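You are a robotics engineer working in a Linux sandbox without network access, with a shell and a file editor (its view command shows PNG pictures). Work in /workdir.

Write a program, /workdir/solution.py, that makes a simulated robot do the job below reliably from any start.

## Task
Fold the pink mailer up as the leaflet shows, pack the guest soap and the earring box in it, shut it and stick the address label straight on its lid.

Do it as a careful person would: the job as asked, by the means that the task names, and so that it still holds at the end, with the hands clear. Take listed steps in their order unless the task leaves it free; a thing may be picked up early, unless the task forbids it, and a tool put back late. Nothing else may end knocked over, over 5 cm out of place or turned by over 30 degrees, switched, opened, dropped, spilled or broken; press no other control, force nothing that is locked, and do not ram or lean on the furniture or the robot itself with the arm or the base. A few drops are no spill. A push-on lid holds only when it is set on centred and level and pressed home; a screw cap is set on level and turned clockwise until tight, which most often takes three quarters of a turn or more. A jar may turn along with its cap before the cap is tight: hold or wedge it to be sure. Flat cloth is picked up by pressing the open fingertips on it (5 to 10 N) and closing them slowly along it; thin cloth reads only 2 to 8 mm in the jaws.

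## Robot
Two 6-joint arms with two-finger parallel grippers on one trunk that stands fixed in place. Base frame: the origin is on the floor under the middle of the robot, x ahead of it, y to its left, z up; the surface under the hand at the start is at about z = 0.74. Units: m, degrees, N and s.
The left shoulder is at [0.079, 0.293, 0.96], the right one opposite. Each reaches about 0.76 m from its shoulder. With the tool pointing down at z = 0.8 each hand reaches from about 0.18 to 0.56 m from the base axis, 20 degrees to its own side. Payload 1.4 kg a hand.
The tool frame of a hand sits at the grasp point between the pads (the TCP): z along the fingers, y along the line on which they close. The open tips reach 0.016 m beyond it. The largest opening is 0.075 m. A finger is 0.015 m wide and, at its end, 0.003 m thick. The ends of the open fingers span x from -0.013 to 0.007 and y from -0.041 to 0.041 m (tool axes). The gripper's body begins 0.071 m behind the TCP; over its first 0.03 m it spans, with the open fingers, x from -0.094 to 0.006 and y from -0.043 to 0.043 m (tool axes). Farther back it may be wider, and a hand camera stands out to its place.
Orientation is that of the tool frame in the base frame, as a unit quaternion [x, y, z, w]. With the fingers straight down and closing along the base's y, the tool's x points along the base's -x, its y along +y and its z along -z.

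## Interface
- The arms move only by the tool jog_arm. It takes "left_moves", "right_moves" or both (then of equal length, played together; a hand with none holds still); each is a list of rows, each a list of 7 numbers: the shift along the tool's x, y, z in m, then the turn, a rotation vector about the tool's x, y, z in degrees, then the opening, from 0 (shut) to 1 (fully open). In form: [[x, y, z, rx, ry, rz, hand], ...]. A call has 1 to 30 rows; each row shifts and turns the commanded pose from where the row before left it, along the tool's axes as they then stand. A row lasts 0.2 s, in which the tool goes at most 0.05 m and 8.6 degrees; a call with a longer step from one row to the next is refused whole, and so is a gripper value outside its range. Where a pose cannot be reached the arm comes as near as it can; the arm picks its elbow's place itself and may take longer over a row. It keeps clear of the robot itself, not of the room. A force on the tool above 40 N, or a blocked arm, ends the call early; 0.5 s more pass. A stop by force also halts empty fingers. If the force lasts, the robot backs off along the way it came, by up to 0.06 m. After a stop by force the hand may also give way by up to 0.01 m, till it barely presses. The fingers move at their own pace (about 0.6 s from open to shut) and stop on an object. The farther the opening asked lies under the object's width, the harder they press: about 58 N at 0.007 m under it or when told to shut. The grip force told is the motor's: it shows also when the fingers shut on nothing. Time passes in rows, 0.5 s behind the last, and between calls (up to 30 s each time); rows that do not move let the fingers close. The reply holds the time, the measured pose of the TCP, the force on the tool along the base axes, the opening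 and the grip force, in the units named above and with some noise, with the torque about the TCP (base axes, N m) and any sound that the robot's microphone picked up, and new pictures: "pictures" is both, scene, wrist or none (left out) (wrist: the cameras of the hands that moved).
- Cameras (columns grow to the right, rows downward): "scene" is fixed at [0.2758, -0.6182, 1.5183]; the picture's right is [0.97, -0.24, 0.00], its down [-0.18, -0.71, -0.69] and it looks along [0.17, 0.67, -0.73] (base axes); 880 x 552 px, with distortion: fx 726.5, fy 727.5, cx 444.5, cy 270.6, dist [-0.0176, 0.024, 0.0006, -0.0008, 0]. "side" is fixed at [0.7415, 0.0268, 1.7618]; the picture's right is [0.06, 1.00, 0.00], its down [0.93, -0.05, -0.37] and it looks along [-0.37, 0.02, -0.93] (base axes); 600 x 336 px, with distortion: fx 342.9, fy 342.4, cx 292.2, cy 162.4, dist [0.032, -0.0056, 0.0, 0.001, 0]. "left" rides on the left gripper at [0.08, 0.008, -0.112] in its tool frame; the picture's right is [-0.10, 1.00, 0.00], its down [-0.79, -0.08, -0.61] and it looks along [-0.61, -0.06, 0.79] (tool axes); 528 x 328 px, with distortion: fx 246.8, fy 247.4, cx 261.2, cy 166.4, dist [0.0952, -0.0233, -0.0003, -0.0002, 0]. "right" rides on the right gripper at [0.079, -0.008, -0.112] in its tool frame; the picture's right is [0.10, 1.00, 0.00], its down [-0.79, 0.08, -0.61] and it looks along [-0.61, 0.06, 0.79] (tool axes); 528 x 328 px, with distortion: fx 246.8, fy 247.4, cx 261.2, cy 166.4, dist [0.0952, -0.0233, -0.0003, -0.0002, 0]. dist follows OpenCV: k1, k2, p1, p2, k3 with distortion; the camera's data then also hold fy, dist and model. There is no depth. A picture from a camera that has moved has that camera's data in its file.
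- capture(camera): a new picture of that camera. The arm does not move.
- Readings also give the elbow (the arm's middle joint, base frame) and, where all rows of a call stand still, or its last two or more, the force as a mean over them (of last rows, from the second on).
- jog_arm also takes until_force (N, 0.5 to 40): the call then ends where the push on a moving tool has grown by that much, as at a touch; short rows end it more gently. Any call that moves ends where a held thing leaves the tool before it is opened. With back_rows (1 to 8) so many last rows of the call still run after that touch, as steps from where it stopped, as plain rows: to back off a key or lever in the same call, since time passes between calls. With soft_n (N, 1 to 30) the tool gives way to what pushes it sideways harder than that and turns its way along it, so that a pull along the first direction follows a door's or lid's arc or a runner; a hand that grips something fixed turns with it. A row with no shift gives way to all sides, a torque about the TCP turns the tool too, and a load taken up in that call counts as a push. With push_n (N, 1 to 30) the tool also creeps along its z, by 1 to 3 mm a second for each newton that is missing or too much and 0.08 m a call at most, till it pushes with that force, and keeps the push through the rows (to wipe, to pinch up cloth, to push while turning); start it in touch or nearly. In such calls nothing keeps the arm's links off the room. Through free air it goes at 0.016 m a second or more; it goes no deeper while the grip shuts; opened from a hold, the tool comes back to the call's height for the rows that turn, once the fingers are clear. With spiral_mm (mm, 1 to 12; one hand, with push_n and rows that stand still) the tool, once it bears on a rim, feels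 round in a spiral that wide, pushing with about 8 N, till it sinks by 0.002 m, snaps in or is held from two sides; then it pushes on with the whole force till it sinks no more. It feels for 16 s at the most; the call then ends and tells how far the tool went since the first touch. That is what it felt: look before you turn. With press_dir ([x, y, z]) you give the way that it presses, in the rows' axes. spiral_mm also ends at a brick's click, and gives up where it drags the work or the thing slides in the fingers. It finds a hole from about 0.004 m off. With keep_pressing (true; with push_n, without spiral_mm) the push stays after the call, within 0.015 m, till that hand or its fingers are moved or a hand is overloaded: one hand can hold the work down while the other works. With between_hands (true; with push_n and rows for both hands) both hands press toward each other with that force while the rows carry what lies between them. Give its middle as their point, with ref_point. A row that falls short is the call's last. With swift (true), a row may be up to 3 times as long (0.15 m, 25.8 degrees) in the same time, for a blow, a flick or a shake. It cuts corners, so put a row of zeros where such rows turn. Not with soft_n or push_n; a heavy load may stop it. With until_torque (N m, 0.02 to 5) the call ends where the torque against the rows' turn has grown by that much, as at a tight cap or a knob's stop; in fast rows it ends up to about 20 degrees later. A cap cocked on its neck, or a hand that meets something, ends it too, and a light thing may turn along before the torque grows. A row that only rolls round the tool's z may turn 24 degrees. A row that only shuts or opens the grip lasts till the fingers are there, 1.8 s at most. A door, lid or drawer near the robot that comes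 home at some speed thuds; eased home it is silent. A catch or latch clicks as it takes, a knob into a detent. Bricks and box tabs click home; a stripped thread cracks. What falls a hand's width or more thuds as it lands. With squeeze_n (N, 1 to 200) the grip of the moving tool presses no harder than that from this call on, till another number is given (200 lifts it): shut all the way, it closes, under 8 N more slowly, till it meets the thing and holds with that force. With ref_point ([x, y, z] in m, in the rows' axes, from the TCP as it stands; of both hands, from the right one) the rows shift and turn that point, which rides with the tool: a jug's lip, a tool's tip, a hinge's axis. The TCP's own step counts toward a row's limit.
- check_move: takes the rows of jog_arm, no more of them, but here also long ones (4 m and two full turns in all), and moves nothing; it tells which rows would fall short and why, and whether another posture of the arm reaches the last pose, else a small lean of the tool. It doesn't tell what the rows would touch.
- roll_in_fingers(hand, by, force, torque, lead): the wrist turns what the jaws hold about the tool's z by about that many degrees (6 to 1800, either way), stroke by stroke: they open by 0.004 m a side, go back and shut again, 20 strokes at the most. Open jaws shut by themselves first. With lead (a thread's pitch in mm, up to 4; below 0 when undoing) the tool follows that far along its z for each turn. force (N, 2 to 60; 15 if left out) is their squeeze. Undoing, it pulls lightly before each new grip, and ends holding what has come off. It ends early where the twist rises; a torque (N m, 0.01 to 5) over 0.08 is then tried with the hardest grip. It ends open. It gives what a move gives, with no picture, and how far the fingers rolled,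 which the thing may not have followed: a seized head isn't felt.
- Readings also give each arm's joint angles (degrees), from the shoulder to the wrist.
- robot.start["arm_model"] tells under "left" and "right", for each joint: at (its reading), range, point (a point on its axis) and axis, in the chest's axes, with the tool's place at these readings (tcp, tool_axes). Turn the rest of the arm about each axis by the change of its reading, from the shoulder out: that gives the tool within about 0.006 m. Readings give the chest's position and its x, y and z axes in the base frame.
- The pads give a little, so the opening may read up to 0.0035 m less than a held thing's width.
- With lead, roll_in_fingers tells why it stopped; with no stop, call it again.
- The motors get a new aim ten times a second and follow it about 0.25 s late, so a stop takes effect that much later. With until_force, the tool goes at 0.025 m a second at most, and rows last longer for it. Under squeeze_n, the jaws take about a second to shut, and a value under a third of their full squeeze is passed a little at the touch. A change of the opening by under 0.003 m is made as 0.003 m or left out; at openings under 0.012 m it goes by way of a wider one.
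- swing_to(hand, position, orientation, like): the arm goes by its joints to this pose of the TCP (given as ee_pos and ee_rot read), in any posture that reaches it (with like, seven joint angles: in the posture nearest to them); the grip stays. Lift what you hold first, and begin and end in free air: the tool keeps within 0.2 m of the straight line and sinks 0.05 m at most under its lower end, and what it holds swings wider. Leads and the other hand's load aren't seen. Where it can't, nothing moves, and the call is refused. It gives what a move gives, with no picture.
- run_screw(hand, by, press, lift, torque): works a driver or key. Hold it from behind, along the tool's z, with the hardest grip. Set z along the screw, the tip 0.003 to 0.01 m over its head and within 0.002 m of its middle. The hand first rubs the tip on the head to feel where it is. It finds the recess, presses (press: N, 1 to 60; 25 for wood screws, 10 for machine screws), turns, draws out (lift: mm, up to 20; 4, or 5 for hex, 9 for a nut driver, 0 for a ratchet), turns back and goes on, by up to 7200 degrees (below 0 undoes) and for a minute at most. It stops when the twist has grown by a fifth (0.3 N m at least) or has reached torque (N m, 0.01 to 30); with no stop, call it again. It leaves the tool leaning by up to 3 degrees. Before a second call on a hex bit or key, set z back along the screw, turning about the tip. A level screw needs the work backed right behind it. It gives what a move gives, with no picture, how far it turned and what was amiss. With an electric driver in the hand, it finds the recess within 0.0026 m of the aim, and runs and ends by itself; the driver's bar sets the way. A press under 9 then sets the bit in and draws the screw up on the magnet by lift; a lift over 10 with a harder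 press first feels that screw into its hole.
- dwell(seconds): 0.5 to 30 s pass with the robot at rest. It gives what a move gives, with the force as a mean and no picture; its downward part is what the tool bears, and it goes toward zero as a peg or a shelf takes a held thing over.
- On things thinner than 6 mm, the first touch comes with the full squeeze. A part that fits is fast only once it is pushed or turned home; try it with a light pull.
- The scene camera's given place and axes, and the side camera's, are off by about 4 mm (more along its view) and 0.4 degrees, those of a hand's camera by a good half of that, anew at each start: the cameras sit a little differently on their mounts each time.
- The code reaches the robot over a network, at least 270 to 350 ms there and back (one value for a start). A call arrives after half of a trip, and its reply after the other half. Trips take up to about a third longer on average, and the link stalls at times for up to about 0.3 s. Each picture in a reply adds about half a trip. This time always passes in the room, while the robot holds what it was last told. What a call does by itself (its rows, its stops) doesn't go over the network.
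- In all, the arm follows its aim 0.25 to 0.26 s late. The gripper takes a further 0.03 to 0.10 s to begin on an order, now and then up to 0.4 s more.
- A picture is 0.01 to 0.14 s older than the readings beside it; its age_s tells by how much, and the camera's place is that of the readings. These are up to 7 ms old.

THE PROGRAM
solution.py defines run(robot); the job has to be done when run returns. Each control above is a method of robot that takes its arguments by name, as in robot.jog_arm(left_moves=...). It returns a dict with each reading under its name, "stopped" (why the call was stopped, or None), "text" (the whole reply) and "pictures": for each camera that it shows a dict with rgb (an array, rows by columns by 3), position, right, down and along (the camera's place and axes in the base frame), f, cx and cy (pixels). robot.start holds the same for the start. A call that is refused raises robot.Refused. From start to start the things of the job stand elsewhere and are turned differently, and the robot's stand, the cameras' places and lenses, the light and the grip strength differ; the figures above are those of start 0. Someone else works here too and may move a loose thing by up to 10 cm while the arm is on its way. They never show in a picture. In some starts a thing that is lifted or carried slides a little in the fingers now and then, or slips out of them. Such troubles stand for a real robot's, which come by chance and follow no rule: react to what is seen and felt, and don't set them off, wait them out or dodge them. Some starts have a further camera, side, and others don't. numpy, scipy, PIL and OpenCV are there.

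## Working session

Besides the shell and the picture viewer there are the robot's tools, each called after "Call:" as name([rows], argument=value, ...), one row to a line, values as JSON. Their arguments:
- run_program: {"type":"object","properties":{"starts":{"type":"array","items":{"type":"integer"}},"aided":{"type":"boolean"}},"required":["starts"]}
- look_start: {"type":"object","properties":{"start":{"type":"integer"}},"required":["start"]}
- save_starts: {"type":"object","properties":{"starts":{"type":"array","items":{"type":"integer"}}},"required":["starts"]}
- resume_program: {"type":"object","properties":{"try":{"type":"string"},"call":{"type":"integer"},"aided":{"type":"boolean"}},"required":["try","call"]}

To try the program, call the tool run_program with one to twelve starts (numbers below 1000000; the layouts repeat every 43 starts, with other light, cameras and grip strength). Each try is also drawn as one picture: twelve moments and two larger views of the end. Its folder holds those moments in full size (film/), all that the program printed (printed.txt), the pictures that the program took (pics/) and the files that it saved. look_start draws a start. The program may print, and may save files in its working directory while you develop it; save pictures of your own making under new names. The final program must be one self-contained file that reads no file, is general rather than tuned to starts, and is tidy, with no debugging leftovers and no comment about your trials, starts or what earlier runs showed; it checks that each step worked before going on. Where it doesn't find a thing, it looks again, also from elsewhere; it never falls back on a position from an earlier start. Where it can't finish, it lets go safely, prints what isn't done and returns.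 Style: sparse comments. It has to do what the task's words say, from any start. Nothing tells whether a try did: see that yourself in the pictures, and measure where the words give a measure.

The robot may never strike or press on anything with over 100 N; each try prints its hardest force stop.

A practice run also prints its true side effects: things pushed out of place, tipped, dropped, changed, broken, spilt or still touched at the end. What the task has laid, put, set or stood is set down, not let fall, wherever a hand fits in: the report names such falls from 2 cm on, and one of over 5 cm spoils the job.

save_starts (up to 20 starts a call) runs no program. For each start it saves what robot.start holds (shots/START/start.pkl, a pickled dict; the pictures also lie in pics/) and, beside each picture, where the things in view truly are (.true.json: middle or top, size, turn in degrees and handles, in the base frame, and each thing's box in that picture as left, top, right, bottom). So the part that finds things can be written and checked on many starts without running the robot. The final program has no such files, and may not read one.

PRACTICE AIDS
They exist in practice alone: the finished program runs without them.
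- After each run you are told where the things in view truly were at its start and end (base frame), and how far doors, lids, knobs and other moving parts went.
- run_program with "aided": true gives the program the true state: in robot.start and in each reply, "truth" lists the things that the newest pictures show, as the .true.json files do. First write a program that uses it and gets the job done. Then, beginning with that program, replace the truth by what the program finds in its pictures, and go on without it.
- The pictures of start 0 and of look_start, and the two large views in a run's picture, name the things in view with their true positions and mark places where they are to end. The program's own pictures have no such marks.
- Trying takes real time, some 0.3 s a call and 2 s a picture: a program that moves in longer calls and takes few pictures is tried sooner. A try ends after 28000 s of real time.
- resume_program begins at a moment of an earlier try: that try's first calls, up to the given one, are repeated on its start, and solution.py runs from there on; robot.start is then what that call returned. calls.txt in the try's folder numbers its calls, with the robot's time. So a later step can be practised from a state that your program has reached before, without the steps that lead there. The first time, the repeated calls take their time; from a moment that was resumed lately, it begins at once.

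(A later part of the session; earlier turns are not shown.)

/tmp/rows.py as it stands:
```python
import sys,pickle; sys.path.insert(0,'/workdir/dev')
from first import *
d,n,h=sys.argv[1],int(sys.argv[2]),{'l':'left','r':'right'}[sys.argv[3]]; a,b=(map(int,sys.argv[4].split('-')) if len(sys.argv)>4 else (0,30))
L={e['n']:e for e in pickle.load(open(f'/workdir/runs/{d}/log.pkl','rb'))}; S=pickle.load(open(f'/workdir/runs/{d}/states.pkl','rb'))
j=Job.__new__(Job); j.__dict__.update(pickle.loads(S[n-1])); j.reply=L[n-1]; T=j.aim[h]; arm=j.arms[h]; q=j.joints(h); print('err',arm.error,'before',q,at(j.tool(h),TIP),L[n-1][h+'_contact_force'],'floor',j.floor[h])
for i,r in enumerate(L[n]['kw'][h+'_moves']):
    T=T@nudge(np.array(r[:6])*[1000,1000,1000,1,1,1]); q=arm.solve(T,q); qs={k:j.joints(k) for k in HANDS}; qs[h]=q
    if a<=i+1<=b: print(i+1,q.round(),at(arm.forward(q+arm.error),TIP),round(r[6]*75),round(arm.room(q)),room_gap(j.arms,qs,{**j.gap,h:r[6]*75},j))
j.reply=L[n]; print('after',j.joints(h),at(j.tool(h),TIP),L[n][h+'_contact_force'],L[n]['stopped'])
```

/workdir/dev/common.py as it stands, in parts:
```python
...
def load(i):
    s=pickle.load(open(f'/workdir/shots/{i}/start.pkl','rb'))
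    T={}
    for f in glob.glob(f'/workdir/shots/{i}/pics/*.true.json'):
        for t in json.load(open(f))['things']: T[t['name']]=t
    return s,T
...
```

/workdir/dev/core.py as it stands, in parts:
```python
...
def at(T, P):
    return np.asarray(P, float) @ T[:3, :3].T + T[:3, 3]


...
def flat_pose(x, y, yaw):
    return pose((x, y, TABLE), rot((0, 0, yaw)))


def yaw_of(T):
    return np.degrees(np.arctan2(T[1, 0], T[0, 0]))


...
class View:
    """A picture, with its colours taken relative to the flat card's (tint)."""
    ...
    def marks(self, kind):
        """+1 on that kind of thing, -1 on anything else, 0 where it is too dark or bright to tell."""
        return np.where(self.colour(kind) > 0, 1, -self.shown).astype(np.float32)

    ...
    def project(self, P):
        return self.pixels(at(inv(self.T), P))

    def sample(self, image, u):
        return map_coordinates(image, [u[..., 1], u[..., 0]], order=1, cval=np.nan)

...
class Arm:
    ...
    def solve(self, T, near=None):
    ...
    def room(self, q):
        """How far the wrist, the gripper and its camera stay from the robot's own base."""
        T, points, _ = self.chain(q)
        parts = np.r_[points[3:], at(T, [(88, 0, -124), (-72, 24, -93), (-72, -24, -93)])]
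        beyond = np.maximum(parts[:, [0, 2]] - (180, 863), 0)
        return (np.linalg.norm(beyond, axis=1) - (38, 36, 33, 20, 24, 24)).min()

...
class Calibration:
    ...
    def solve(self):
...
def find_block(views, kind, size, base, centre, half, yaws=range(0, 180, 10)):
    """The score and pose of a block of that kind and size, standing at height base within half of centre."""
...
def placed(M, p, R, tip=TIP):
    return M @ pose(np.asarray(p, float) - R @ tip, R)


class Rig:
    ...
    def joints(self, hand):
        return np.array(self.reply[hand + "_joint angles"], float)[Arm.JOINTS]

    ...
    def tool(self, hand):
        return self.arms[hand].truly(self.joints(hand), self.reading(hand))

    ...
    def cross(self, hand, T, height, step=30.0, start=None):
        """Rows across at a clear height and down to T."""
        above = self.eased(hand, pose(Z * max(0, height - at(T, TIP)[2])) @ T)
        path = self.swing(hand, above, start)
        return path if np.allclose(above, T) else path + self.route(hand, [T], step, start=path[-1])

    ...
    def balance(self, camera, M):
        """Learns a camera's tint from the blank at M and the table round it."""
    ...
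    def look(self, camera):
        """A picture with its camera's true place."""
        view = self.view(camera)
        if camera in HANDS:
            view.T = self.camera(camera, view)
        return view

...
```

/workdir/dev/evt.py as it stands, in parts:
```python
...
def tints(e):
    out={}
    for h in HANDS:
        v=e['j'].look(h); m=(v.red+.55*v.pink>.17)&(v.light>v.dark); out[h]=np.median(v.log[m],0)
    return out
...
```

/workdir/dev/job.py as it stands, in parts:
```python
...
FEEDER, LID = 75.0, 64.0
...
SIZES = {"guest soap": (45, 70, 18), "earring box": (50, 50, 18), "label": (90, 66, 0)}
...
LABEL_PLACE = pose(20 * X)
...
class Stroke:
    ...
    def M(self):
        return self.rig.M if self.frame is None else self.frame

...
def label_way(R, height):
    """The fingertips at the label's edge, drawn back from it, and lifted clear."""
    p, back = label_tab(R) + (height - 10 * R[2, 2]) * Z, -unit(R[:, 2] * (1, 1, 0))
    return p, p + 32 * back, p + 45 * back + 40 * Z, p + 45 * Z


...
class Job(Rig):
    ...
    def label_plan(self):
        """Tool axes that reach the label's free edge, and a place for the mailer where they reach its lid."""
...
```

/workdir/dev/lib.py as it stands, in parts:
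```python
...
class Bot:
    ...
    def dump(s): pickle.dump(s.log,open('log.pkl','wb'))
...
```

```bash
cd /workdir; sed -n 1,22p dev/core.py; grep -n "^class View" dev/core.py; awk '/^class View/,/def edges_at|def fit/' dev/core.py | head -120; sed -n 1,19p runs/059_start187/log.txt | cut -c1-140; cat dev/pics.py
```

```text
import itertools
import re

import cv2
import numpy as np
from scipy.ndimage import grey_erosion, map_coordinates
from scipy.optimize import least_squares
from scipy.spatial.transform import Rotation

# Lengths are in mm and angles in degrees. The mailer's frame has its origin on the table under
# the middle of the base, X to the right and Y toward the lid.
HANDS = ("left", "right")
OTHER = {"left": "right", "right": "left"}
SIDE = {"left": -1, "right": 1}
TABLE = 740.0
X, Y, Z = np.eye(3)
OPEN = 75.0
CARD = 3.0
NEAR, FAR = 170, 760


class Trouble(Exception):
243:class View:
class View:
    """A picture, with its colours taken relative to the flat card's (tint)."""

    def __init__(self, picture, tint=CARD_TINT):
        self.rgb = np.ascontiguousarray(picture["rgb"])
        axes = np.stack([picture["right"], picture["down"], picture["along"]], 1)
        self.T = pose(1000 * np.asarray(picture["position"]), Rotation.from_matrix(axes).as_matrix())
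        self.focal = vec(picture["f"], picture.get("fy", picture["f"]))
        self.centre = vec(picture["cx"], picture["cy"])
        self.dist = list(picture.get("dist", [0.0] * 5))
        self.log = np.log(cv2.GaussianBlur(self.rgb.astype(np.float32), (0, 0), 0.7) + 12) - np.float32(tint)
        self.light, green, blue = cv2.split(self.log)
        self.red, self.pink = self.light - green, blue - green
        self.magenta = self.red + 0.55 * self.pink + 0.15
        self.card = np.where(self.rgb[..., 0] > 247, np.maximum(self.magenta, self.pink + 0.12), self.magenta)
        self.shown = np.clip(np.maximum((self.light + 0.85) / 0.2, self.card / 0.05 - 0.6), 0, 1) * (self.rgb[..., 1] < 244)

    def colour(self, kind):
        """A picture that is above zero where it shows that kind of thing."""
        if kind == "card":
            return self.card
        if kind == "wood":
            return np.minimum(0.09 - abs(self.red + 0.12), -0.23 - self.pink)
        white = np.minimum(self.pink + 0.19, self.red + 0.42)
        if kind == "paper":
            return np.minimum(white, self.light + 0.75)
        if kind == "earring box":
            image = np.minimum(-0.33 - self.magenta, self.pink + 0.27)
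        elif kind == "guest soap":
            image = np.minimum(np.maximum(-0.455 - self.pink, -0.245 - self.magenta), -0.22 - self.pink)
        else:
            image = np.minimum(np.minimum(white, -0.06 - self.magenta), self.light + 0.45)
        return cv2.morphologyEx(image, cv2.MORPH_CLOSE, np.ones((7, 7), np.uint8))

    def marks(self, kind):
        """+1 on that kind of thing, -1 on anything else, 0 where it is too dark or bright to tell."""
        return np.where(self.colour(kind) > 0, 1, -self.shown).astype(np.float32)

    def pixels(self, P):
        """Projects points given in the camera's frame."""
        z = np.maximum(P[..., 2], 1e-3)
        x, y = P[..., 0] / z, P[..., 1] / z
        k1, k2, p1, p2, k3 = self.dist
        r2 = np.minimum(x * x + y * y, 2.2)
        g = 1 + r2 * (k1 + r2 * (k2 + r2 * k3))
        u = np.stack([x * g + 2 * p1 * x * y + p2 * (r2 + 2 * x * x),
                      y * g + 2 * p2 * x * y + p1 * (r2 + 2 * y * y)], -1)
        return np.clip(u * self.focal + self.centre, -1e4, 1e4)

    def project(self, P):
        return self.pixels(at(inv(self.T), P))

    def sample(self, image, u):
        return map_coordinates(image, [u[..., 1], u[..., 0]], order=1, cval=np.nan)

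    def from_above(self, image, grid):
        u = self.project(grid).astype(np.float32)
        return cv2.remap(image, u[..., 0], u[..., 1], cv2.INTER_LINEAR, borderValue=(np.nan,) * 4)

    def edges(self, T, rim, reach, image, shown):
        """Seeks where the image drops across each rim point (place, tangent, outward). T leads to the camera's frame."""
        Q = at(T, rim[:, 0])
        u = self.pixels(Q)
        n = (self.pixels(at(T, rim[:, 0] + rim[:, 1])) - u)[:, ::-1] * (1, -1)
        n *= np.sign(((self.pixels(at(T, rim[:, 0] + rim[:, 2])) - u) * n).sum(1))[:, None]
        n /= np.linalg.norm(n, axis=1)[:, None] + 1e-9
        s = np.arange(-reach - 2, reach + 2.01, 0.5)
        line = u[:, None] + n[:, None] * s[:, None]
        level, shown = self.sample(image, line), self.sample(shown, line)
        drop = np.nan_to_num((level[:, :-8] - level[:, 8:]) * np.minimum(shown[:, :-8], shown[:, 8:]))
        peak = drop.max(1)
        near = abs(np.arange(drop.shape[1]) - drop.argmax(1)[:, None]) < 7
        w = np.clip(drop - 0.6 * peak[:, None], 0, None) * near
        miss = w @ s[4:-4] / (w.sum(1) + 1e-9)
        slope = np.stack([((self.pixels(at(nudge(e * 0.05), Q)) - u) * n).sum(1) / 0.05 for e in np.eye(6)], 1)
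        return miss, slope, (peak > 0.15) & (abs(miss) < reach - 0.6)

    def fit(self, T, rim, reaches, spread, fingers=False):
1 2s calibrate:207 l[-142.7  101.8  170.3] F[-7  0 -1] w75.2 r[  77.5 -156.1  170.4] F[ 0 -1  1] w75.2 M(-3,7,0) B=-0 F=0 LBE=0 LI=-0 LT=-0 
2 6s calibrate:207 l[-80.5 163.6 112.2] F[-1 -1  3] w75.2 r[ 151.  -103.5  110.7] F[2 1 1] w75.2 M(3,12,1) B=-0 F=0 LBE=0 LW=-0 LWg=0 L=-0 R
3 10s calibrate:207 l[-156.2   27.   108.5] F[3 2 0] w75.2 r[   2.1 -159.3  108.9] F[ 4  3 -1] w75.2 M(5,12,0) B=-0 F=0 LBE=0 LFE=-0 LI=-0 L
4 14s calibrate:207 l[-123.9  126.    99.7] F[ 0 -1  2] w75.2 r[ 103.  -138.8   99.6] F[ 0 -1  1] w75.2 M(4,15,0) B=-0 F=0 LBE=0 LI=-0 LT=-0
   calibrated True bias [ -7.  -19.8  -0.1  -0.8] [ 1.  -0.7  1.3  1.8  0.1  3.2] [-0.6  0.1  0.6  4.4  2.2 -2.6]
5 18s survey:1102 l[-321.5  171.   238.4] F[1 2 0] w0.0 r[  45.5 -255.6  237.6] F[ 0  1 -2] w0.0 M(7,20,1) F=0 LBE=0 LFE=-0 LI=-0 LT=-0 LW=-
6 20s survey:1102 l[-259.   221.   238.9] F[4 2 1] w0.0 r[ 104.6 -201.   237.8] F[1 2 2] w0.0 M(7,20,1) F=0 LBE=0 LFE=-0 LI=-0 LT=-0 LWg=0 R
   find soap 0.82 [  4 -16  -4]
   find box 0.85 [ 7  0 -1]
   find label 0.66 [-209   13  -32]
7 22s seek:1126 r[ 105.5 -200.2  238. ] F[0 1 0] w0.0 M(7,20,1) F=0 LBE=0 LFE=-0 LI=-0 LT=-0 LWg=0 RFE=-0 RI=-0 RT=-0 RW=-0
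8 24s seek:1127 r[  34.  -261.9  199.6] F[3 3 1] w0.0 M(7,20,1) F=0 LBE=0 LFE=-0 LI=-0 LT=-0 LW=-0 LWg=0 RFE=-0 RT=-0 RW=-0
   find label 0.48 [  0   9 -16]
9 25s seek:1126 r[  34.  -262.   199.6] F[3 2 1] w0.0 M(7,20,1) F=0 LBE=0 LFE=-0 LI=-0 LT=-0 LW=-0 LWg=0 RFE=-0 RT=-0 RW=-0
10 27s seek:1127 r[ 157.5 -224.6  200.2] F[-4 -4 -1] w0.0 M(7,20,1) F=0 LBE=0 LI=-0 LT=-0 LW=-0 LWg=0 RFE=-0 RI=-0 RT=-0 RW=-0
   find label 0.59 [-138  434  -37]
11 31s retreat:292 l[-163.1  127.9  166.2] F[-4 -1  0] w0.0 r[ 101.3 -179.   165.6] F[ 0 -1 -1] w0.0 M(7,20,1) B=-0 F=0 LBE=0 LI=-0 LT=-0 LW
   seeF 0.92 0.0s [0 1 0]
## prepare 31s [428.4 -57.2] -41 232.0 [ 660.9 -105.7]
"pics.py RUN n:cam n:cam ... [s=scale] [w=cols]"
import sys,pickle,numpy as np,cv2
L={e['n']:e for e in pickle.load(open(f'/workdir/runs/{sys.argv[1]}/log.pkl','rb'))}; o=dict(a.split('=') for a in sys.argv[2:] if '=' in a); sc=float(o.get('s',1)); ims=[]
for a in sys.argv[2:]:
    if '=' in a: continue
    n,c=a.split(':'); c={'l':'left','r':'right','s':'scene','d':'side'}[c]; p=L[int(n)]['pictures'].get(c)
    im=np.zeros((328,528,3),np.uint8) if p is None else np.ascontiguousarray(p['rgb']); im=cv2.resize(im,(int(528*sc),int(328*sc)),interpolation=cv2.INTER_CUBIC if sc>1 else cv2.INTER_AREA); cv2.putText(im,a,(4,14),0,.5,(255,255,0),1); ims.append(im)
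W=int(o.get('w',3)); ims+=[ims[0]*0]*(-len(ims)%W); cv2.imwrite('/workdir/out/a.png',np.vstack([np.hstack(ims[i:i+W]) for i in range(0,len(ims),W)])[...,::-1])
```

```bash
cd /workdir; python3 dev/pics.py 059_start187 5:r 6:r 6:s 8:r 10:r 264:r s=0.9
```

```text
(no output)
```

View /workdir/out/a.png

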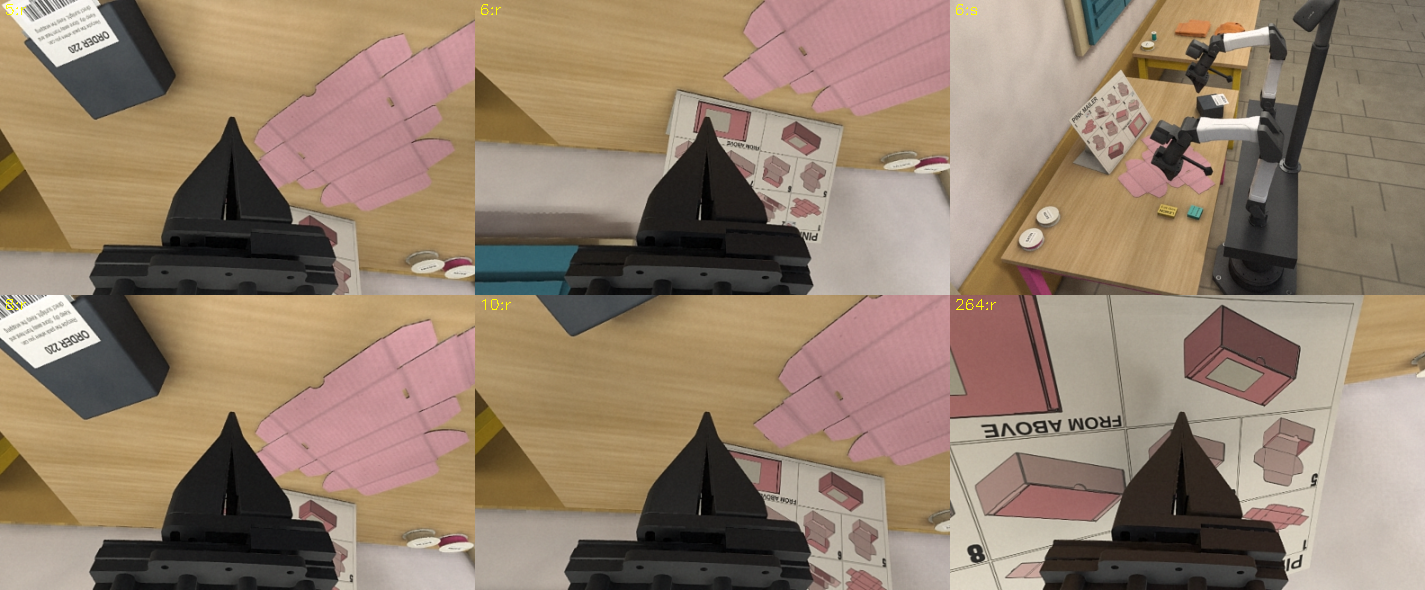

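```bash
cd /workdir; cat dev/common.py | head -24; python3 - <<'E'
import sys; sys.path.insert(0,'/workdir/dev')
import common,numpy as np
rows=[]
for k in range(43):
    st,T=common.load(k); f=T.get('address label'); l=[t for n,t in T.items() if 'leaf' in n.lower()]
    rows.append((k,*(np.round(1000*np.array(f['centre'][:2])) if f else (0,0)),round(f['yaw']) if f else 0,*(np.round(1000*np.array(l[0]['centre'][:2])) if l else (0,0))))
print(' | '.join(' '.join(str(int(v)) for v in r) for r in rows)); print(list(T))
E
grep -l "survey" runs/*/log.txt | cut -d/ -f2 | tr '\n' ' '; df -h /workdir | tail -1; du -sh runs
```

```text
import json,glob,pickle,os,math
import numpy as np, cv2
def load(i):
    s=pickle.load(open(f'/workdir/shots/{i}/start.pkl','rb'))
    T={}
    for f in glob.glob(f'/workdir/shots/{i}/pics/*.true.json'):
        for t in json.load(open(f))['things']: T[t['name']]=t
    return s,T
def project(c,P):
    P=np.asarray(P,float)
    d=P-np.asarray(c['position'])
    z=d@np.asarray(c['along']); x=d@np.asarray(c['right'])/z; y=d@np.asarray(c['down'])/z
    k1,k2,p1,p2,k3=c['dist']
    r2=x*x+y*y; g=1+k1*r2+k2*r2*r2+k3*r2**3
    xd=x*g+2*p1*x*y+p2*(r2+2*x*x); yd=y*g+p1*(r2+2*y*y)+2*p2*x*y
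    bad=(z<0.02)|(r2>2.2)
    u=np.where(bad,-1e4,c['f']*xd+c['cx']); v=np.where(bad,-1e4,c['fy']*yd+c['cy'])
    return np.stack([u,v],-1)
def rectify(c,o,ex,ey,w,h,res):
    u,v=np.meshgrid(np.arange(w),np.arange(h))
    P=np.asarray(o)+res*((u-w/2)[...,None]*np.asarray(ex)+(v-h/2)[...,None]*np.asarray(ey))
    m=project(c,P).astype(np.float32)
    return cv2.remap(np.ascontiguousarray(c['rgb']),m[...,0],m[...,1],cv2.INTER_CUBIC)
def save(n,im): cv2.imwrite(n,im[...,::-1])
0 536 -235 -65 0 0 | 1 378 -335 -123 0 0 | 2 377 -407 -60 0 0 | 3 454 -205 -116 0 0 | 4 543 -255 -104 0 0 | 5 526 -151 -92 0 0 | 6 409 -360 -68 0 0 | 7 463 -277 -122 0 0 | 8 271 -424 -118 0 0 | 9 555 -334 -77 0 0 | 10 471 -454 -63 0 0 | 11 579 -393 -94 0 0 | 12 367 -392 -88 0 0 | 13 523 -252 -118 0 0 | 14 365 -405 -56 0 0 | 15 310 -460 -62 0 0 | 16 356 -455 -99 0 0 | 17 422 -277 -107 0 0 | 18 414 -447 -123 0 0 | 19 528 -346 -56 0 0 | 20 610 -240 -64 0 0 | 21 596 -430 -76 0 0 | 22 513 -212 -98 0 0 | 23 511 -209 -68 0 0 | 24 423 -399 -107 0 0 | 25 536 -273 -125 0 0 | 26 416 -362 -65 0 0 | 27 452 -251 -107 0 0 | 28 372 -416 -95 0 0 | 29 429 -306 -84 0 0 | 30 305 -491 -66 0 0 | 31 417 -363 -122 0 0 | 32 568 -314 -115 0 0 | 33 415 -459 -81 0 0 | 34 377 -353 -105 0 0 | 35 523 -294 -83 0 0 | 36 464 -361 -124 0 0 | 37 575 -396 -116 0 0 | 38 466 -411 -104 0 0 | 39 414 -450 -90 0 0 | 40 473 -288 -75 0 0 | 41 441 -350 -90 0 0 | 42 496 -242 -108 0 0
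['pink mailer', 'guest soap', 'pink mailer inside', 'earring box', 'address label', 'pink mailer left inner wall', 'pink mailer left wall top', 'pink mailer left outer wall', 'pink mailer left back ear', 'pink mailer left lid wing', 'pink mailer left front ear', 'pink mailer back wall', 'pink mailer lid', 'pink mailer front wall', 'label feeder', 'pink mailer tuck flap']
054_start43 054_start44 054_start46 054_start47 054_start51 054_start56 054_start61 054_start63 054_start64 054_start68 054_start69 054_start76 055_start101 055_start105 055_start107 055_start112 055_start116 055_start119 055_start122 055_start87 055_start89 055_start93 055_start94 055_start96 056_start131 056_start134 056_start135 056_start138 056_start141 056_start143 056_start146 056_start151 056_start156 056_start158 056_start164 056_start169 057_start170 057_start171 057_start172 057_start176 057_start177 057_start178 057_start179 057_start182 059_start183 059_start184 059_start185 059_start186 059_start187 059_start188 059_start189 059_start190 059_start191 059_start192 059_start193 059_start194 /dev/vda        252G  7.6G   74G  10% /
5.5G	runs
```

```bash
cd /workdir; cat > /tmp/lf.py <<'E'
import sys,pickle,glob; sys.path.insert(0,'/workdir/dev')
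from first import *
import os
if not os.path.exists('/tmp/lf.pkl'):
    out=[]
    for d in sorted(glob.glob('/workdir/runs/05[4-9]*')):
        try:
            L=pickle.load(open(f'{d}/log.pkl','rb')); S=pickle.load(open(f'{d}/states.pkl','rb'))
        except Exception: continue
        sv=[e for e in L if e['tag'].startswith('survey') and 'left_ee_pos' in e and e.get('pictures')]
        if len(sv)<2: continue
        n=min(k for k in S if pickle.loads(S[k]).get('feeder') is not None); st=pickle.loads(S[n])
        later=[e for e in L if e['tag'].startswith(('seek','take_label')) and 'right' in (e.get('pictures') or {}) and 'right_moves' in e.get('kw',{}) and (e['tag'].startswith('seek') or 'left_moves' in e['kw'])]
        out.append((d.split('/')[-1],st,L[0],sv[:2],later[:3]))
    pickle.dump(out,open('/tmp/lf.pkl','wb'))
D=pickle.load(open('/tmp/lf.pkl','rb'))
def items():
    for name,st,s0,sv,later in D:
        j=Job.__new__(Job); j.__dict__.update(st); V=[]
        for e in sv:
            j.reply=e; V+=[j.look(h) for h in HANDS]
        V+=[j.look('scene'),View(s0['pictures']['scene'],j.tints.get('scene',CARD_TINT))]; W=[]
        for e in later: j.reply=e; W.append(j.look('right'))
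        t=common.load(int(name.split('start')[1])%43)[1]['address label']; T=st.get('bias',np.eye(4))@flat_pose(1000*t['centre'][0],1000*t['centre'][1],t['yaw'])
        yield name,j,V,W,T
if __name__=='__main__':
  for name,j,V,W,T in items():
    f=lambda v:find_block(v,'label',SIZES['label'],FEEDER,(450,-290),250,range(-130,-49,8))
    r=[f(V)]+[f([w]) for w in W]
    print(name[-3:],' '.join(f"{s:.2f}/{np.linalg.norm((P-T)[:2,3]):.0f}" for s,P in r),end=' | ')
E
OMP_NUM_THREADS=1 python3 /tmp/lf.py
```

```text
Traceback (most recent call last):
  File "/tmp/lf.py", line 27, in <module>
    for name,j,V,W,T in items():
                        ~~~~~^^
  File "/tmp/lf.py", line 21, in items
    j.reply=e; V+=[j.look(h) for h in HANDS]
                   ~~~~~~^^^
  File "/workdir/dev/core.py", line 926, in look
    view = self.view(camera)
  File "/workdir/dev/core.py", line 912, in view
    return View(pictures[camera], self.tints.get(camera, CARD_TINT))
                                  ^^^^^^^^^^
AttributeError: 'Job' object has no attribute 'tints'. Did you mean: 'joints'?
```

```bash
cd /workdir; sed -i "s/for name,st,s0,sv,later in D:/for name,st,s0,sv,later in D:\n        if 'tints' not in st or 'leaflet' not in st: continue/" /tmp/lf.py; OMP_NUM_THREADS=1 python3 /tmp/lf.py
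```

```text
170 0.65/2 0.74/1 | 171 0.65/5 0.73/2 0.73/4 | 172 0.72/6 0.72/4 | 176 0.75/9 | 177 0.77/4 | 178 0.78/6 | 179 0.63/256 0.62/275 | 182 0.75/5 0.72/2 | 183 0.68/11 0.71/3 0.72/5 | 184 0.75/3 | 185 0.60/206 0.77/6 0.60/22 0.72/18 | 186 0.79/3 | 187 0.66/210 0.48/9 0.59/456 0.60/474 | 188 0.78/6 | 189 0.80/13 0.73/2 | 190 0.80/16 0.74/6 | 191 0.65/7 0.73/5 0.73/4 | 192 0.84/7 0.67/5 | 193 0.64/5 0.73/4 | 194 0.69/8 0.71/5 0.73/5 | 
```

```bash
cd /workdir; python3 - <<'E'
import re
t=open('/tmp/lf.py').read()
t=t.replace("        if 'tints' not in st or 'leaflet' not in st: continue\n","        if 'leaflet' not in st: continue\n")
t=t.replace("V=[]\n","V=[]\n        if 'tints' not in st:\n            j.tints={}; j.reply=sv[0]; [j.balance(c,j.M) for c in HANDS]; j.reply=s0; j.balance('scene',j.M)\n")
open('/tmp/lf.py','w').write(t)
E
cat > /tmp/lf2.py <<'E'
import sys; sys.path.insert(0,'/tmp')
from lf import *
F=[];G=[];S=[]
for name,j,V,W,T in items():
    for i,v in enumerate([V[1]]+W+[V[5]]):
        u=v.project(at(T,[(x,y,FEEDER) for x in(-40,0,40) for y in (60,80)])); c=[np.nanmedian(v.sample(im,u)) for im in(v.light,v.red,v.pink)]
        if np.isfinite(c).all(): (S if v is V[5] else F).append(c)
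        if v is not V[5]: G.append([np.median(im[215:235,215:240]) for im in(v.light,v.red,v.pink)]); G.append([np.median(im[280:300,200:300]) for im in(v.light,v.red,v.pink)])
np.set_printoptions(precision=2)
for n,A in(('feeder',F),('scene',S),('grip',G)): print(n,len(A)); print(np.percentile(A,[0,5,50,95,100],axis=0).T)
E
OMP_NUM_THREADS=1 python3 /tmp/lf2.py
```

```text
feeder 44
[[-1.48 -1.35 -0.93 -0.75 -0.47]
 [-0.34 -0.34 -0.32 -0.24 -0.13]
 [-0.29 -0.1   0.01  0.03  0.03]]
scene 23
[[-1.09 -1.07 -0.78 -0.12  0.19]
 [-0.34 -0.34 -0.32 -0.24 -0.23]
 [-0.13 -0.09  0.    0.02  0.02]]
grip 90
[[-1.99 -1.89 -1.32 -0.91  0.09]
 [-0.31 -0.28 -0.25 -0.2  -0.11]
 [-0.37 -0.14 -0.07 -0.02 -0.01]]
```

```bash
cd /workdir; cat > /tmp/lf3.py <<'E'
import sys; sys.path.insert(0,'/tmp')
from lf import *
def prep(j,v):
    v.shown=np.maximum(v.shown,(v.pink-v.red>0.26)&(v.light<-0.3))
    m=v.marks('label')
    poly=v.project(at(j.leaflet,[(-190,-25,0),(190,-25,0),(190,110,300),(-190,110,300)]))
    m=cv2.fillConvexPoly(m,poly.astype(np.int32),-1) if v.T[2,3]<1300 else np.minimum(m,cv2.fillConvexPoly(np.ones_like(m),poly.astype(np.int32),0))
    v.marks=lambda k:m
    return v
for name,j,V,W,T in items():
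    f=lambda v:find_block([prep(j,w) for w in v],'label',SIZES['label'],FEEDER,(450,-290),250,range(-130,-49,8))
    r=[f(V)]+[f([w]) for w in W]
    print(name[-3:],' '.join(f"{s:.2f}/{np.linalg.norm((P-T)[:2,3]):.0f}" for s,P in r),end=' | ')
E
OMP_NUM_THREADS=1 python3 /tmp/lf3.py
```

```text
t51 0.90/12 | t69 0.74/3 | 112 0.75/2 | 170 0.65/1 0.89/1 | 171 0.71/6 0.85/2 0.84/4 | 172 0.79/6 0.87/4 | 176 0.85/9 | 177 0.78/4 | 178 0.79/5 | 179 0.69/6 0.54/4 | 182 0.77/5 0.87/2 | 183 0.70/11 0.84/3 0.85/6 | 184 0.75/3 | 185 0.60/206 0.90/6 0.66/24 0.84/18 | 186 0.85/4 | 187 0.68/3 0.57/1 0.12/366 0.10/316 | 188 0.79/5 | 189 0.81/14 0.86/3 | 190 0.89/18 0.89/6 | 191 0.70/6 0.89/5 0.89/4 | 192 0.88/7 0.82/4 | 193 0.67/8 0.88/4 | 194 0.74/8 0.82/5 0.82/5 | 
```

```bash
cd /workdir; sed -n '313,334p' runs/059_start192/log.txt | cut -c1-130 | grep -vE "^   see|look:" | sed -E 's/ [A-Za-z]{1,3}=-?[0-9]+//g'; cat > /tmp/lp.py <<'E'
import sys,pickle,glob,time; sys.path.insert(0,'/workdir/dev')
from first import *
for d in sorted(glob.glob('/workdir/runs/059*')):
    L=pickle.load(open(f'{d}/log.pkl','rb')); S=pickle.load(open(f'{d}/states.pkl','rb'))
    e=[e for e in L if e['tag'].startswith('lay_label')]
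    if not e: continue
    e=e[0]; n0=[x['n'] for x in L if x['tag'].startswith('press_lid')][-1]+1
    j=Job.__new__(Job); j.__dict__.update(pickle.loads(S[n0])); j.reply=e; t0=time.time(); take,lay,M=j.label_plan(); dt=time.time()-t0
    Mr=pickle.loads(S[e['n']+1])['M']; arm=j.arms['right']
    q=lambda M:arm.solve(placed(M@LABEL_PLACE,label_way(lay,LID)[0],lay))-arm.error
    print(d[-3:],f'{dt:.1f}s',j.M[:2,3].round(),round(yaw_of(j.M)),'plan',M[:2,3].round(),round(yaw_of(M)),q(M).round(),'got',Mr[:2,3].round(),round(yaw_of(Mr)),q(Mr).round())
E
OMP_NUM_THREADS=1 python3 /tmp/lp.py
```

```text
231 737s slide:1034 l[-101.3   -5.9   51.6] F[-9 -6  6] w0.0 r[97.9 -3.5 48.9] F[10 -3  5] w0.0 M(3,4,-1) soap(-42,-3,13,91,t0) bo
232 741s watch:242 l[-97.5  12.4  52.7] F[-7 -1  3] w0.0 r[99.4 -4.6 49.5] F[ 9 -9  4] w0.0 M(8,10,-7) soap(-38,8,13,86,t0) box(22
233 743s slide:1050 l[-114.4   -5.8   46.4] F[1 5 0] w0.0 r[114.7  -3.9  45. ] F[-3  5 -2] w0.0 M(7,4,-2) soap(-39,-2,13,91,t0) LF
234 746s retreat:292 l[-173.8  -86.9  194.2] F[0 6 1] w0.0 r[183.7 -53.7 197.4] F[0 5 1] w0.0 M(7,4,-2) L
235 749s take_label:1263 l[-321.1 -177.   169. ] F[-1  3  0] w75.0 r[222.  128.7 143.6] F[ 0 -3  1] w0.0 M(8,4,-1) 
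   find label 0.66 [4 2 0]
236 755s take_label:1271 r[270.6 118.3  74. ] F[ 0 -2  2] w23.9 M(8,4,-1) R
237 757s take_label:1272 r[252.9 143.5  79.4] F[ 0 -4  3] w23.9 M(8,4,-1) R
238 758s take_label:1275 r[254.6 143.7  78.8] F[-1 -1  2] w23.9 M(8,4,-1) R
239 760s take_label:1277 r[254.5 142.9  77.3] F[0 2 2] w0.0 M(8,4,-1) label(217,138,79,33,t0)
240 763s take_label:1278 r[254.1 142.8  84.3] F[-1  2 -2] w0.0 M(8,4,-1) label(215,137,84,33,t0) RI
241 766s take_label:1279 r[253.4 150.7 110.4] F[ 1  2 -2] w0.0 M(8,4,-1) label(218,148,97,31,t25) RF
242 768s take_label:1282 r[255.  144.8 127.3] F[-1  0 -4] w0.0 M(8,4,-1) label(218,138,116,35,t23) R
243 771s lay_label:1290 r[ 47.6 -15.  122. ] F[ 3 -2  3] w0.0 M(8,4,-1) label(12,-4,110,4,t30) 
244 775s watch:242 l[-175.7  -91.2  195.4] F[ 0 -2  1] w0.0 r[ 47.5 -14.9 122. ] F[ 2 -1  1] w0.0 M(8,4,-1) label(12,-4,110,5,t30)
245 777s lay_label:1293 r[ 49.5 -15.1  85.8] F[ 2 -2  3] w0.0 M(10,2,-1) label(13,-1,78,1,t23)
246 779s lay_label:1294 r[ 49.9 -15.7  71.4] F[ 1 -1  3] w0.0 M(10,2,-1) label(14,0,71,1,t6) 
TROUBLE a pose lies beyond a joint's range ['apply_label:1329', 'lay_label:1295', 'label_pin:1250', '<genexpr>:1250']
247 786s retreat:292 l[-174.3  -89.4  196.5] F[ 0 -4 -1] w0.0 r[185.7 -52.2 193. ] F[-1  0 -3] w0.0 M(10,2,-1) label(206,-51,160,-
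183 0.1s [443.   5.] -100 plan [490.   0.] -90 [ 40.  41. 139. -58. 126. 108.] got [498.   3.] -94 [ 42.  41. 135. -53. 132. 112.]
185 0.2s [428.  12.] -98 plan [450.  45.] -90 [ 61.  54.  99. -13. 142. -53.] got [452.  42.] -91 [ 60.  54.  99. -12. 143. -53.]
187 0.1s [432.  10.] -96 plan [490.   0.] -90 [ 41.  41. 138. -65. 124. 111.] got [412.   8.] -27 [ 16.  44. 126. -52.  45.  69.]
189 0.5s [423.  43.] -100 plan [450.   0.] -75 [ 58.  49. 114. -28. 143. -63.] got [453.   4.] -74 [ 57.  49. 113. -28. 142. -64.]
190 0.1s [423.  14.] -97 plan [450.   0.] -75 [ 63.  56.  93.  -1. 156. -41.] got [451.   3.] -76 [ 63.  57.  90.   4. 156. -38.]
191 0.1s [415.  12.] -99 plan [490.   0.] -90 [ 41.  41. 138. -62. 127. 110.] got [500.   2.] -91 [ 41.  41. 136. -60. 128. 110.]
192 0.1s [419.  13.] -101 plan [490.   0.] -90 [ 40.  42. 138. -58. 128. 110.] got [500.   2.] -96 [ 42.  42. 134. -51. 135. 116.]
194 0.3s [418.  11.] -100 plan [450.  45.] -90 [ 64.  52. 101. -21. 145. -55.] got [451.  44.] -90 [ 64.  52. 101. -21. 145. -55.]
```

```bash
cd /workdir; python3 dev/show.py 059_start186 'crease_side|STOP|watch' | tail -22 | cut -c1-200; grep -n "^## " runs/059_start186/log.txt; N=$(grep STOP runs/059_start186/log.txt | head -1 | cut -d' ' -f1); python3 /tmp/rows.py 059_start186 $N r 1-30
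```

```text
22 70s watch:242 l[-46 74 4] F[-2 -4 25] w0 r[206 -5 164] F[-1 1 1] w0 M(-6,6,1)  | see 0.91 0.0s [ 0 -1  0]
28 92s watch:242 l[-191 -67 167] F[0 2 0] w0 r[45 74 4] F[2 -2 26] w0 M(-5,7,1) RBE=91 | see 0.91 0.0s [ 1 -3  0]
35 118s watch:242 r[90 81 34] F[3 -7 4] w2 M(-4,3,0,t1) LBE=91
41 142s watch:242 l[-201 -40 167] F[0 -3 -1] w0 r[23 85 5] F[1 3 16] w0 M(-4,12,1,t26) B=25 L=5 | see 0.67 0.0s [-1  1  1] L:0/5
43 150s watch:242 r[30 18 4] F[3 1 25] w0 M(-4,8,0) F=44 L=0
55 198s watch:242 l[-199 -48 166] F[-1 -3 0] w0 r[53 -34 6] F[5 0 27] w0 M(-6,3,-0) F=87 LFE=-12 RFE=-12 | see 0.84 0.0s [-1 -3  0]
59 218s watch:242 l[-48 15 5] F[-2 -3 23] w0 r[201 -17 164] F[-1 2 -1] w0 M(-6,7,0) F=80 LFE=90 | see 0.76 0.0s [ 0 -2  1]
63 238s watch:242 l[-198 -52 169] F[0 -3 -1] w0 r[26 82 4] F[0 0 19] w0 M(-5,12,1,t24) F=82 L=4 RFE=93 | see 0.76 0.0s [ 0 -3  0] L:0/4
64 245s crease_side:453 l[-82 25 154] F[-3 -5 0] w75 M(-5,14,1,t24) LI=7 LT=8 LW=73 RW=4
65 247s crease_side:455 l[-173 27 155] F[1 1 -2] w75 M(-5,13,1,t24) LI=1 LT=1
67 256s watch:242 l[-28 83 6] F[2 2 17] w0 r[206 -26 166] F[-2 -2 0] w0 M(-5,11,1,t24) LW=33 RW=1 | see 0.67 0.0s [3 1 0] L:0/4
68 260s crease_side:453 r[199 -28 41] F[0 -5 14] w74 M(-7,10,1,t24) STOP row 16 R at 5 
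TROUBLE stopped in row 16 (right hand): the force on the tool passed its limit at 56 N (the readings
74 274s watch:242 l[-28 83 6] F[2 2 18] w0 r[202 -21 166] F[0 3 0] w0 M(-4,12,1,t24)  | see 0.68 0.0s [2 1 0]
75 278s crease_side:453 r[196 -26 38] F[-1 -4 13] w74 M(-6,10,1,t24) STOP row 17 R at 5 
TROUBLE stopped in row 17 (right hand): the force on the tool passed its limit at 55 N (the readings
81 292s watch:242 l[-28 83 6] F[-2 -5 16] w0 r[202 -22 167] F[0 1 0] w0 M(-4,12,1,t24)  | see 0.68 0.0s [2 1 0]
82 296s crease_side:453 r[194 -27 38] F[1 -4 14] w74 M(-6,10,1,t24) STOP row 17 R at 4 
TROUBLE stopped in row 17 (right hand): the force on the tool passed its limit at 47 N (the readings
88 310s watch:242 l[-28 82 6] F[2 2 16] w0 r[202 -20 166] F[-1 2 1] w0 M(-4,11,1,t24)  | see 0.66 0.0s [2 1 0]
89 315s crease_side:453 r[192 -28 43] F[0 0 3] w74 M(-6,11,1,t24) STOP row 17 R at 4 
TROUBLE stopped in row 17 (right hand): the force on the tool passed its limit at 40 N (the readings
16:## prepare 28s [289.6 -10. ] -127 137.0 [600.2 -94.2]
33:## arrange 65s [335.1 -33.8] -99 [345. -40.]
136:## FAILED make_creases
err [-1.2 -0.3  0.8  2.1 -0.9 -2.8] before [  9.8 -10.4 126.6  49.3  73.  -51.4] [ 299.6 -240.8  905.6] [-2.0, 1.7, -0.2] floor -0.39468171325415624
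1 [  8.  -8. 126.  48.  72. -46.] [ 302.1 -239.7  900.5] 0 128 (142, 'leftbody', 'LEAF')
2 [  6.  -6. 126.  47.  70. -40.] [ 300.8 -240.9  894.7] 75 119 (114, 'righttip', 'FEEDER')
3 [  5.  -5. 126.  47.  69. -34.] [ 299.8 -241.8  889.8] 75 112 (107, 'righttip', 'FEEDER')
4 [  3.  -3. 126.  46.  68. -28.] [ 299.2 -242.3  885.2] 75 107 (101, 'righttip', 'FEEDER')
5 [  1.  -1. 126.  46.  67. -22.] [ 299.  -242.7  880.5] 75 104 (97, 'righttip', 'FEEDER')
6 [ -1.   1. 126.  45.  65. -16.] [ 299.2 -242.9  875.9] 75 101 (93, 'righttip', 'FEEDER')
7 [ -3.   3. 126.  44.  64. -10.] [ 300.  -243.1  871.8] 75 100 (88, 'rightfinger', 'FEEDER')
8 [ -4.   5. 126.  44.  63.  -5.] [ 301.3 -243.3  868.3] 75 101 (84, 'rightfinger', 'FEEDER')
9 [ -6.   7. 126.  43.  62.   1.] [ 303.2 -243.7  865. ] 75 103 (80, 'rightfinger', 'FEEDER')
10 [ -6.   9. 128.  38.  62.   1.] [ 303.2 -243.7  843.8] 75 82 (65, 'rightfinger', 'FEEDER')
11 [ -6.  12. 131.  33.  62.   1.] [ 303.2 -243.7  822.6] 75 62 (49, 'rightfinger', 'FEEDER')
12 [ -6.  16. 132.  27.  62.   1.] [ 303.2 -243.7  801.4] 75 43 (34, 'rightfinger', 'FEEDER')
13 [ -5.  18. 134.  23.  62.   3.] [ 303.8 -236.1  789.5] 75 33 (29, 'rightfinger', 'FEEDER')
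14 [ -3.  20. 135.  19.  62.   5.] [ 304.5 -228.6  777.7] 75 24 (24, 'rightfinger', 'FEEDER')
15 [ -1.  22. 135.  15.  62.   7.] [ 305.1 -221.1  765.8] 75 17 (24, 'rightfinger', 'FEEDER')
16 [  1.  22. 136.  14.  62.  10.] [ 306.1 -209.1  765.8] 75 18 (33, 'rightfinger', 'FEEDER')
17 [  1.  19. 135.  18.  62.  10.] [ 307.1 -209.1  781.6] 75 29 (38, 'rightfinger', 'FEEDER')
18 [  1.  16. 133.  22.  62.   9.] [ 308.1 -209.1  797.4] 75 41 (48, 'rightfinger', 'FEEDER')
19 [  1.  15. 131.  25.  62.  10.] [ 313.  -206.6  807.9] 75 53 (55, 'rightfinger', 'FEEDER')
20 [  2.  14. 129.  27.  62.  11.] [ 317.9 -204.   818.5] 75 64 (63, 'rightfinger', 'FEEDER')
21 [  3.  14. 127.  30.  62.  12.] [ 323.5 -199.3  830.1] 75 77 (72, 'rightfinger', 'FEEDER')
22 [  3.  13. 125.  32.  62.  13.] [ 329.  -194.6  841.7] 75 90 (81, 'rightfinger', 'FEEDER')
23 [  5.  13. 123.  34.  62.  14.] [ 334.2 -187.   851.9] 75 101 (91, 'rightfinger', 'FEEDER')
24 [  6.  12. 120.  36.  62.  16.] [ 339.4 -179.4  862. ] 75 112 (101, 'rightfinger', 'FEEDER')
25 [  8.  12. 118.  37.  62.  17.] [ 343.6 -170.2  869.6] 75 121 (111, 'rightfinger', 'FEEDER')
26 [  9.  13. 116.  38.  62.  19.] [ 347.8 -161.   877.2] 75 130 (122, 'rightfinger', 'FEEDER')
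27 [ 11.  13. 115.  38.  63.  21.] [ 350.9 -151.1  882.3] 75 135 (132, 'rightfinger', 'FEEDER')
28 [ 12.  13. 113.  39.  63.  23.] [ 354.1 -141.2  887.4] 75 141 (142, 'leftbody', 'LEAF')
29 [ 16.  14. 111.  39.  64.  26.] [ 358.4 -121.3  893.1] 75 148 (142, 'leftbody', 'LEAF')
30 [ 16.  14. 111.  39.  64.  26.] [ 358.4 -121.3  893.1] 75 148 (142, 'leftbody', 'LEAF')
after [ -3.2  18.5 134.3  22.6  64.8   4.9] [ 297.7 -236.5  780.9] [-5.3, 0.7, 14.4] stopped in row 16 (right hand): the force on the tool passed its limit at 56 N (the readings are from after the stop); the commanded pose is now the measured one
```

```bash
cd /workdir; ls runs/059_start186/film/; python3 - <<'E'
import cv2,glob,numpy as np,pickle
f=sorted(glob.glob('/workdir/runs/059_start186/film/*'))
ims=[cv2.imread(p) for p in f if '283s' in p]
L={e['n']:e for e in pickle.load(open('/workdir/runs/059_start186/log.pkl','rb'))}
print(ims[0].shape,[ (n,list(L[n].get('pictures',{}))) for n in range(67,72)]); cv2.imwrite('/workdir/out/a.png',ims[0])
E
```

```text
00_0s.png
01_18s.png
02_34s.png
03_51s.png
04_74s.png
05_97s.png
06_126s.png
07_150s.png
08_198s.png
09_238s.png
10_283s.png
11_326s.png
(400, 640, 3) [(67, ['right', 'left']), (68, []), (69, ['right', 'left']), (70, []), (71, [])]
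```

View /workdir/out/a.png

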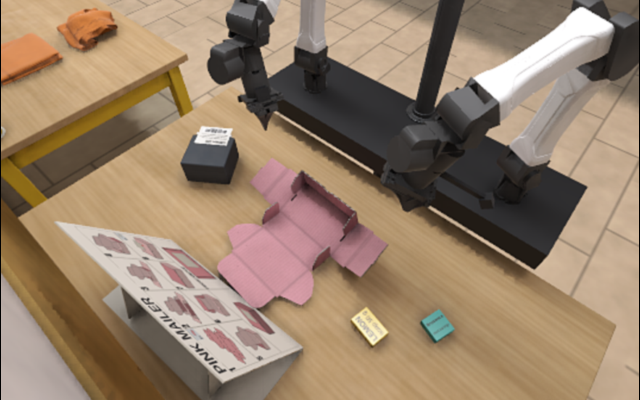

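```bash
cd /workdir; cat > /tmp/where.py <<'E'
import sys,pickle; sys.path.insert(0,'/workdir/dev')
from first import *
d=sys.argv[1]; L={e['n']:e for e in pickle.load(open(f'/workdir/runs/{d}/log.pkl','rb'))}; S=pickle.load(open(f'/workdir/runs/{d}/states.pkl','rb'))
np.set_printoptions(precision=2,suppress=True)
for n,e in L.items():
    if not e.get('stopped') or 'force' not in e['stopped']: continue
    h='left' if '(left' in e['stopped'] else 'right'; j=Job.__new__(Job); j.__dict__.update(pickle.loads(S[n])); j.reply=e; T=j.tool(h); F=np.array(e[h+'_contact_force']); M=1000*np.array(e[h+'_moment'])
    r=np.cross(F,M)/(F@F); print(n,e['tag'],h,'q',j.joints(h).round(),'tcp',T[:3,3].round(),'F',F,'M',M,'line through',(T[:3,3]+r).round(),'cam',at(T,(88,0,-124)).round(),'room',round(j.arms[h].room(j.joints(h))), e['stopped'][55:75])
t=common.load(int(d.split('start')[1])%43)[1]; print({k:(v['centre'],v['size'],v['yaw']) for k,v in t.items() if 'label' in k},j.feeder[:2,3],j.bias[:2,3])
E
python3 /tmp/where.py 059_start186; python3 /tmp/where.py 059_start183;  python3 /tmp/where.py 059_start190; python3 /tmp/where.py 059_start184; sed -n 12,38p dev/harness.py | cut -c1-250
```

```text
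68 crease_side:453 right q [ -3.  18. 134.  23.  65.   5.] tcp [ 296. -243.  795.] F [-5.3  0.7 14.4] M [-1160. -1060.  -450.] line through [ 359. -324.  822.] cam [ 200. -288.  905.] room 28 assed its limit at 5
75 crease_side:453 right q [ -2.  18. 135.  21.  66.   7.] tcp [ 297. -239.  793.] F [-4.4  1.2 13.4] M [-1160. -1140.  -430.] line through [ 371. -326.  825.] cam [ 200. -281.  902.] room 27 assed its limit at 5
82 crease_side:453 right q [ -2.  18. 135.  21.  65.   6.] tcp [ 296. -237.  793.] F [-4.1 -0.7 13.9] M [-1090. -1000.  -400.] line through [ 364. -317.  809.] cam [ 200. -281.  902.] room 26 assed its limit at 4
89 crease_side:453 right q [ -2.  18. 134.  22.  63.   5.] tcp [ 296. -235.  797.] F [ 0.3 -0.4  3.1] M [-520. -420. -150.] line through [ 434. -394.  763.] cam [ 200. -284.  904.] room 28 assed its limit at 4
{'address label': ([0.365, -0.405, 0.815], [0.09, 0.066, 0.0], -56.0)} [ 354.37 -410.77] [-6.48  2.14]
75 fold_front_ear:475 right q [ 31.  38. 109.  17.  63. -53.] tcp [392. -48. 761.] F [-2.9 -2.5  3.4] M [ 90. -10.  30.] line through [390. -33. 771.] cam [ 389. -189.  820.] room 162 assed its limit at 4
{'address label': ([0.579, -0.393, 0.815], [0.09, 0.066, 0.0], -94.0)} [ 590.77 -391.73] [9.52 3.01]
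24 bear:903 left q [ -7.  30. 112.  22.  82. -24.] tcp [445. 327. 793.] F [-1.4 -0.4  0.5] M [-30.  20. -30.] line through [446. 303. 776.] cam [325. 366. 877.] room 120 sed its limit at 51 
{'address label': ([0.414, -0.447, 0.815], [0.09, 0.066, 0.0], -123.0)} [ 412.41 -448.54] [0.09 0.84]
9 watch:242 right q [  9.  26. 127.  21.  74. -81.] tcp [ 368. -252.  760.] F [1.6 0.8 7.1] M [-10.  70. -20.] line through [ 358. -253.  762.] cam [ 360. -370.  855.] room 140 ssed its limit at 41
18 watch:242 right q [  9.  28. 124.  22.  75. -82.] tcp [ 382. -251.  759.] F [ 1.7  1.6 10.7] M [-70.  80. -10.] line through [ 374. -257.  761.] cam [ 374. -369.  855.] room 153 ssed its limit at 41
27 watch:242 right q [  9.  23. 134.   8.  74. -82.] tcp [ 378. -249.  759.] F [-3.2 -0.3 20.2] M [-60. 150. -40.] line through [ 370. -252.  757.] cam [ 358. -370.  849.] room 133 ssed its limit at 50
36 watch:242 right q [  9.  24. 133.   8.  74. -82.] tcp [ 382. -249.  759.] F [-1.3  0.  16.6] M [-100.  110.  -20.] line through [ 376. -255.  758.] cam [ 362. -370.  848.] room 137 ssed its limit at 44
45 watch:242 right q [  8.  25. 131.  10.  74. -82.] tcp [ 389. -248.  759.] F [-0.3  0.  14.6] M [-30. 100. -20.] line through [ 382. -250.  759.] cam [ 370. -370.  848.] room 144 ssed its limit at 42
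54 watch:242 right q [  9.  25. 131.  10.  74. -82.] tcp [ 388. -246.  758.] F [-2.9 -0.5 18.8] M [-70. 120. -30.] line through [ 382. -250.  757.] cam [ 368. -367.  849.] room 145 ssed its limit at 47
63 watch:242 right q [  9.  25. 131.  10.  74. -82.] tcp [ 388. -248.  758.] F [-2.4  0.  20.4] M [-20. 130. -40.] line through [ 382. -249.  758.] cam [ 368. -369.  849.] room 144 ssed its limit at 50
72 watch:242 right q [  9.  25. 132.   9.  74. -82.] tcp [ 389. -249.  758.] F [-3.3 -0.4 21.2] M [-60. 130.   0.] line through [ 383. -252.  757.] cam [ 368. -369.  849.] room 144 ssed its limit at 49
81 watch:242 right q [  9.  25. 132.   8.  74. -82.] tcp [ 389. -248.  758.] F [-2.8  0.7 21.3] M [-110.  160.  -10.] line through [ 382. -253.  758.] cam [ 368. -368.  849.] room 143 ssed its limit at 45
90 watch:242 right q [  9.  24. 133.   7.  74. -82.] tcp [ 389. -248.  758.] F [-3.2 -0.3 19.4] M [-70. 160. -10.] line through [ 381. -252.  757.] cam [ 367. -369.  848.] room 142 ssed its limit at 48
{'address label': ([0.367, -0.392, 0.815], [0.09, 0.066, 0.0], -88.0)} [ 362.66 -395.85] [-1.54  2.21]
def truth_of(r):
    A={};M=None;O={}
    for t in r.get('truth') or []:
        n=t['name']
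        if n=='pink mailer': M=t
        elif n.startswith('pink mailer ') and 'now' in t: A[AB.get(n[12:],n[12:])]=t['now']
        else: O[n]=t
    return M,A,O
def capsules(arm,q,gap):
    T,P,ax=arm.chain(q); C=[]; g=gap/2
    t=lambda *p:at(T,p)
    for s in (1,-1):
        C+=[('tip',t(-1,s*(g+2),12),t(-8,s*(g+4),-12),4),('finger',t(-8,s*(g+5),-15),t(-15,s*(g+10),-62),13),('finger',t(-18,s*(g+4),-15),t(-62,s*(g+8),-66),10)]
        C+=[('body',t(-16,s*24,-93),t(-72,s*24,-93),24)]
    C+=[('cam',t(80,0,-112),t(88,0,-124),20),('stalk',t(0,0,-125),t(80,0,-122),8),('motor',t(-43,0,-115),P[5],33),('j5',P[5],P[4],36),('j4',P[4],P[3],38),('fore',P[3],P[2],36),('upper',P[2],P[1],40)]
    return C
def segd(a,b,c,d):
    s=np.linspace(0,1,12)[:,None]; P=a+(b-a)*s; e=d-c; u=np.clip((P-c)@e/(e@e+1e-9),0,1); return np.linalg.norm(P-c-u[:,None]*e,axis=1).min()
def clearance(arms,q,gap):
    L,R=[capsules(arms[h],q[h],gap[h]) for h in HANDS]
    A,B=[np.array([[c[1],c[2]] for c in C]) for C in (L,R)]; ra,rb=[np.array([c[3] for c in C]) for C in (L,R)]
    P=A[:,None,:1]+(A[:,None,1:]-A[:,None,:1])*np.linspace(0,1,12)[:,None]; c=B[None,:,:1]; e=B[None,:,1:]-c
    u=np.clip(((P-c)*e).sum(-1,keepdims=True)/((e*e).sum(-1,keepdims=True)+1e-9),0,1); D=np.linalg.norm(P-c-u*e,axis=-1).min(-1)-ra[:,None]-rb
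    lk=np.array([c[0] in('j4','j5','fore','motor') for c in L]); D=D-10*(lk[:,None]&lk)
    i,k=np.unravel_index(D.argmin(),D.shape); best=(round(D[i,k]),L[i][0],R[k][0])
    for h in HANDS: best=min(best,(round(arms[h].room(q[h]))+25,h,'BASE'))
    return best
```

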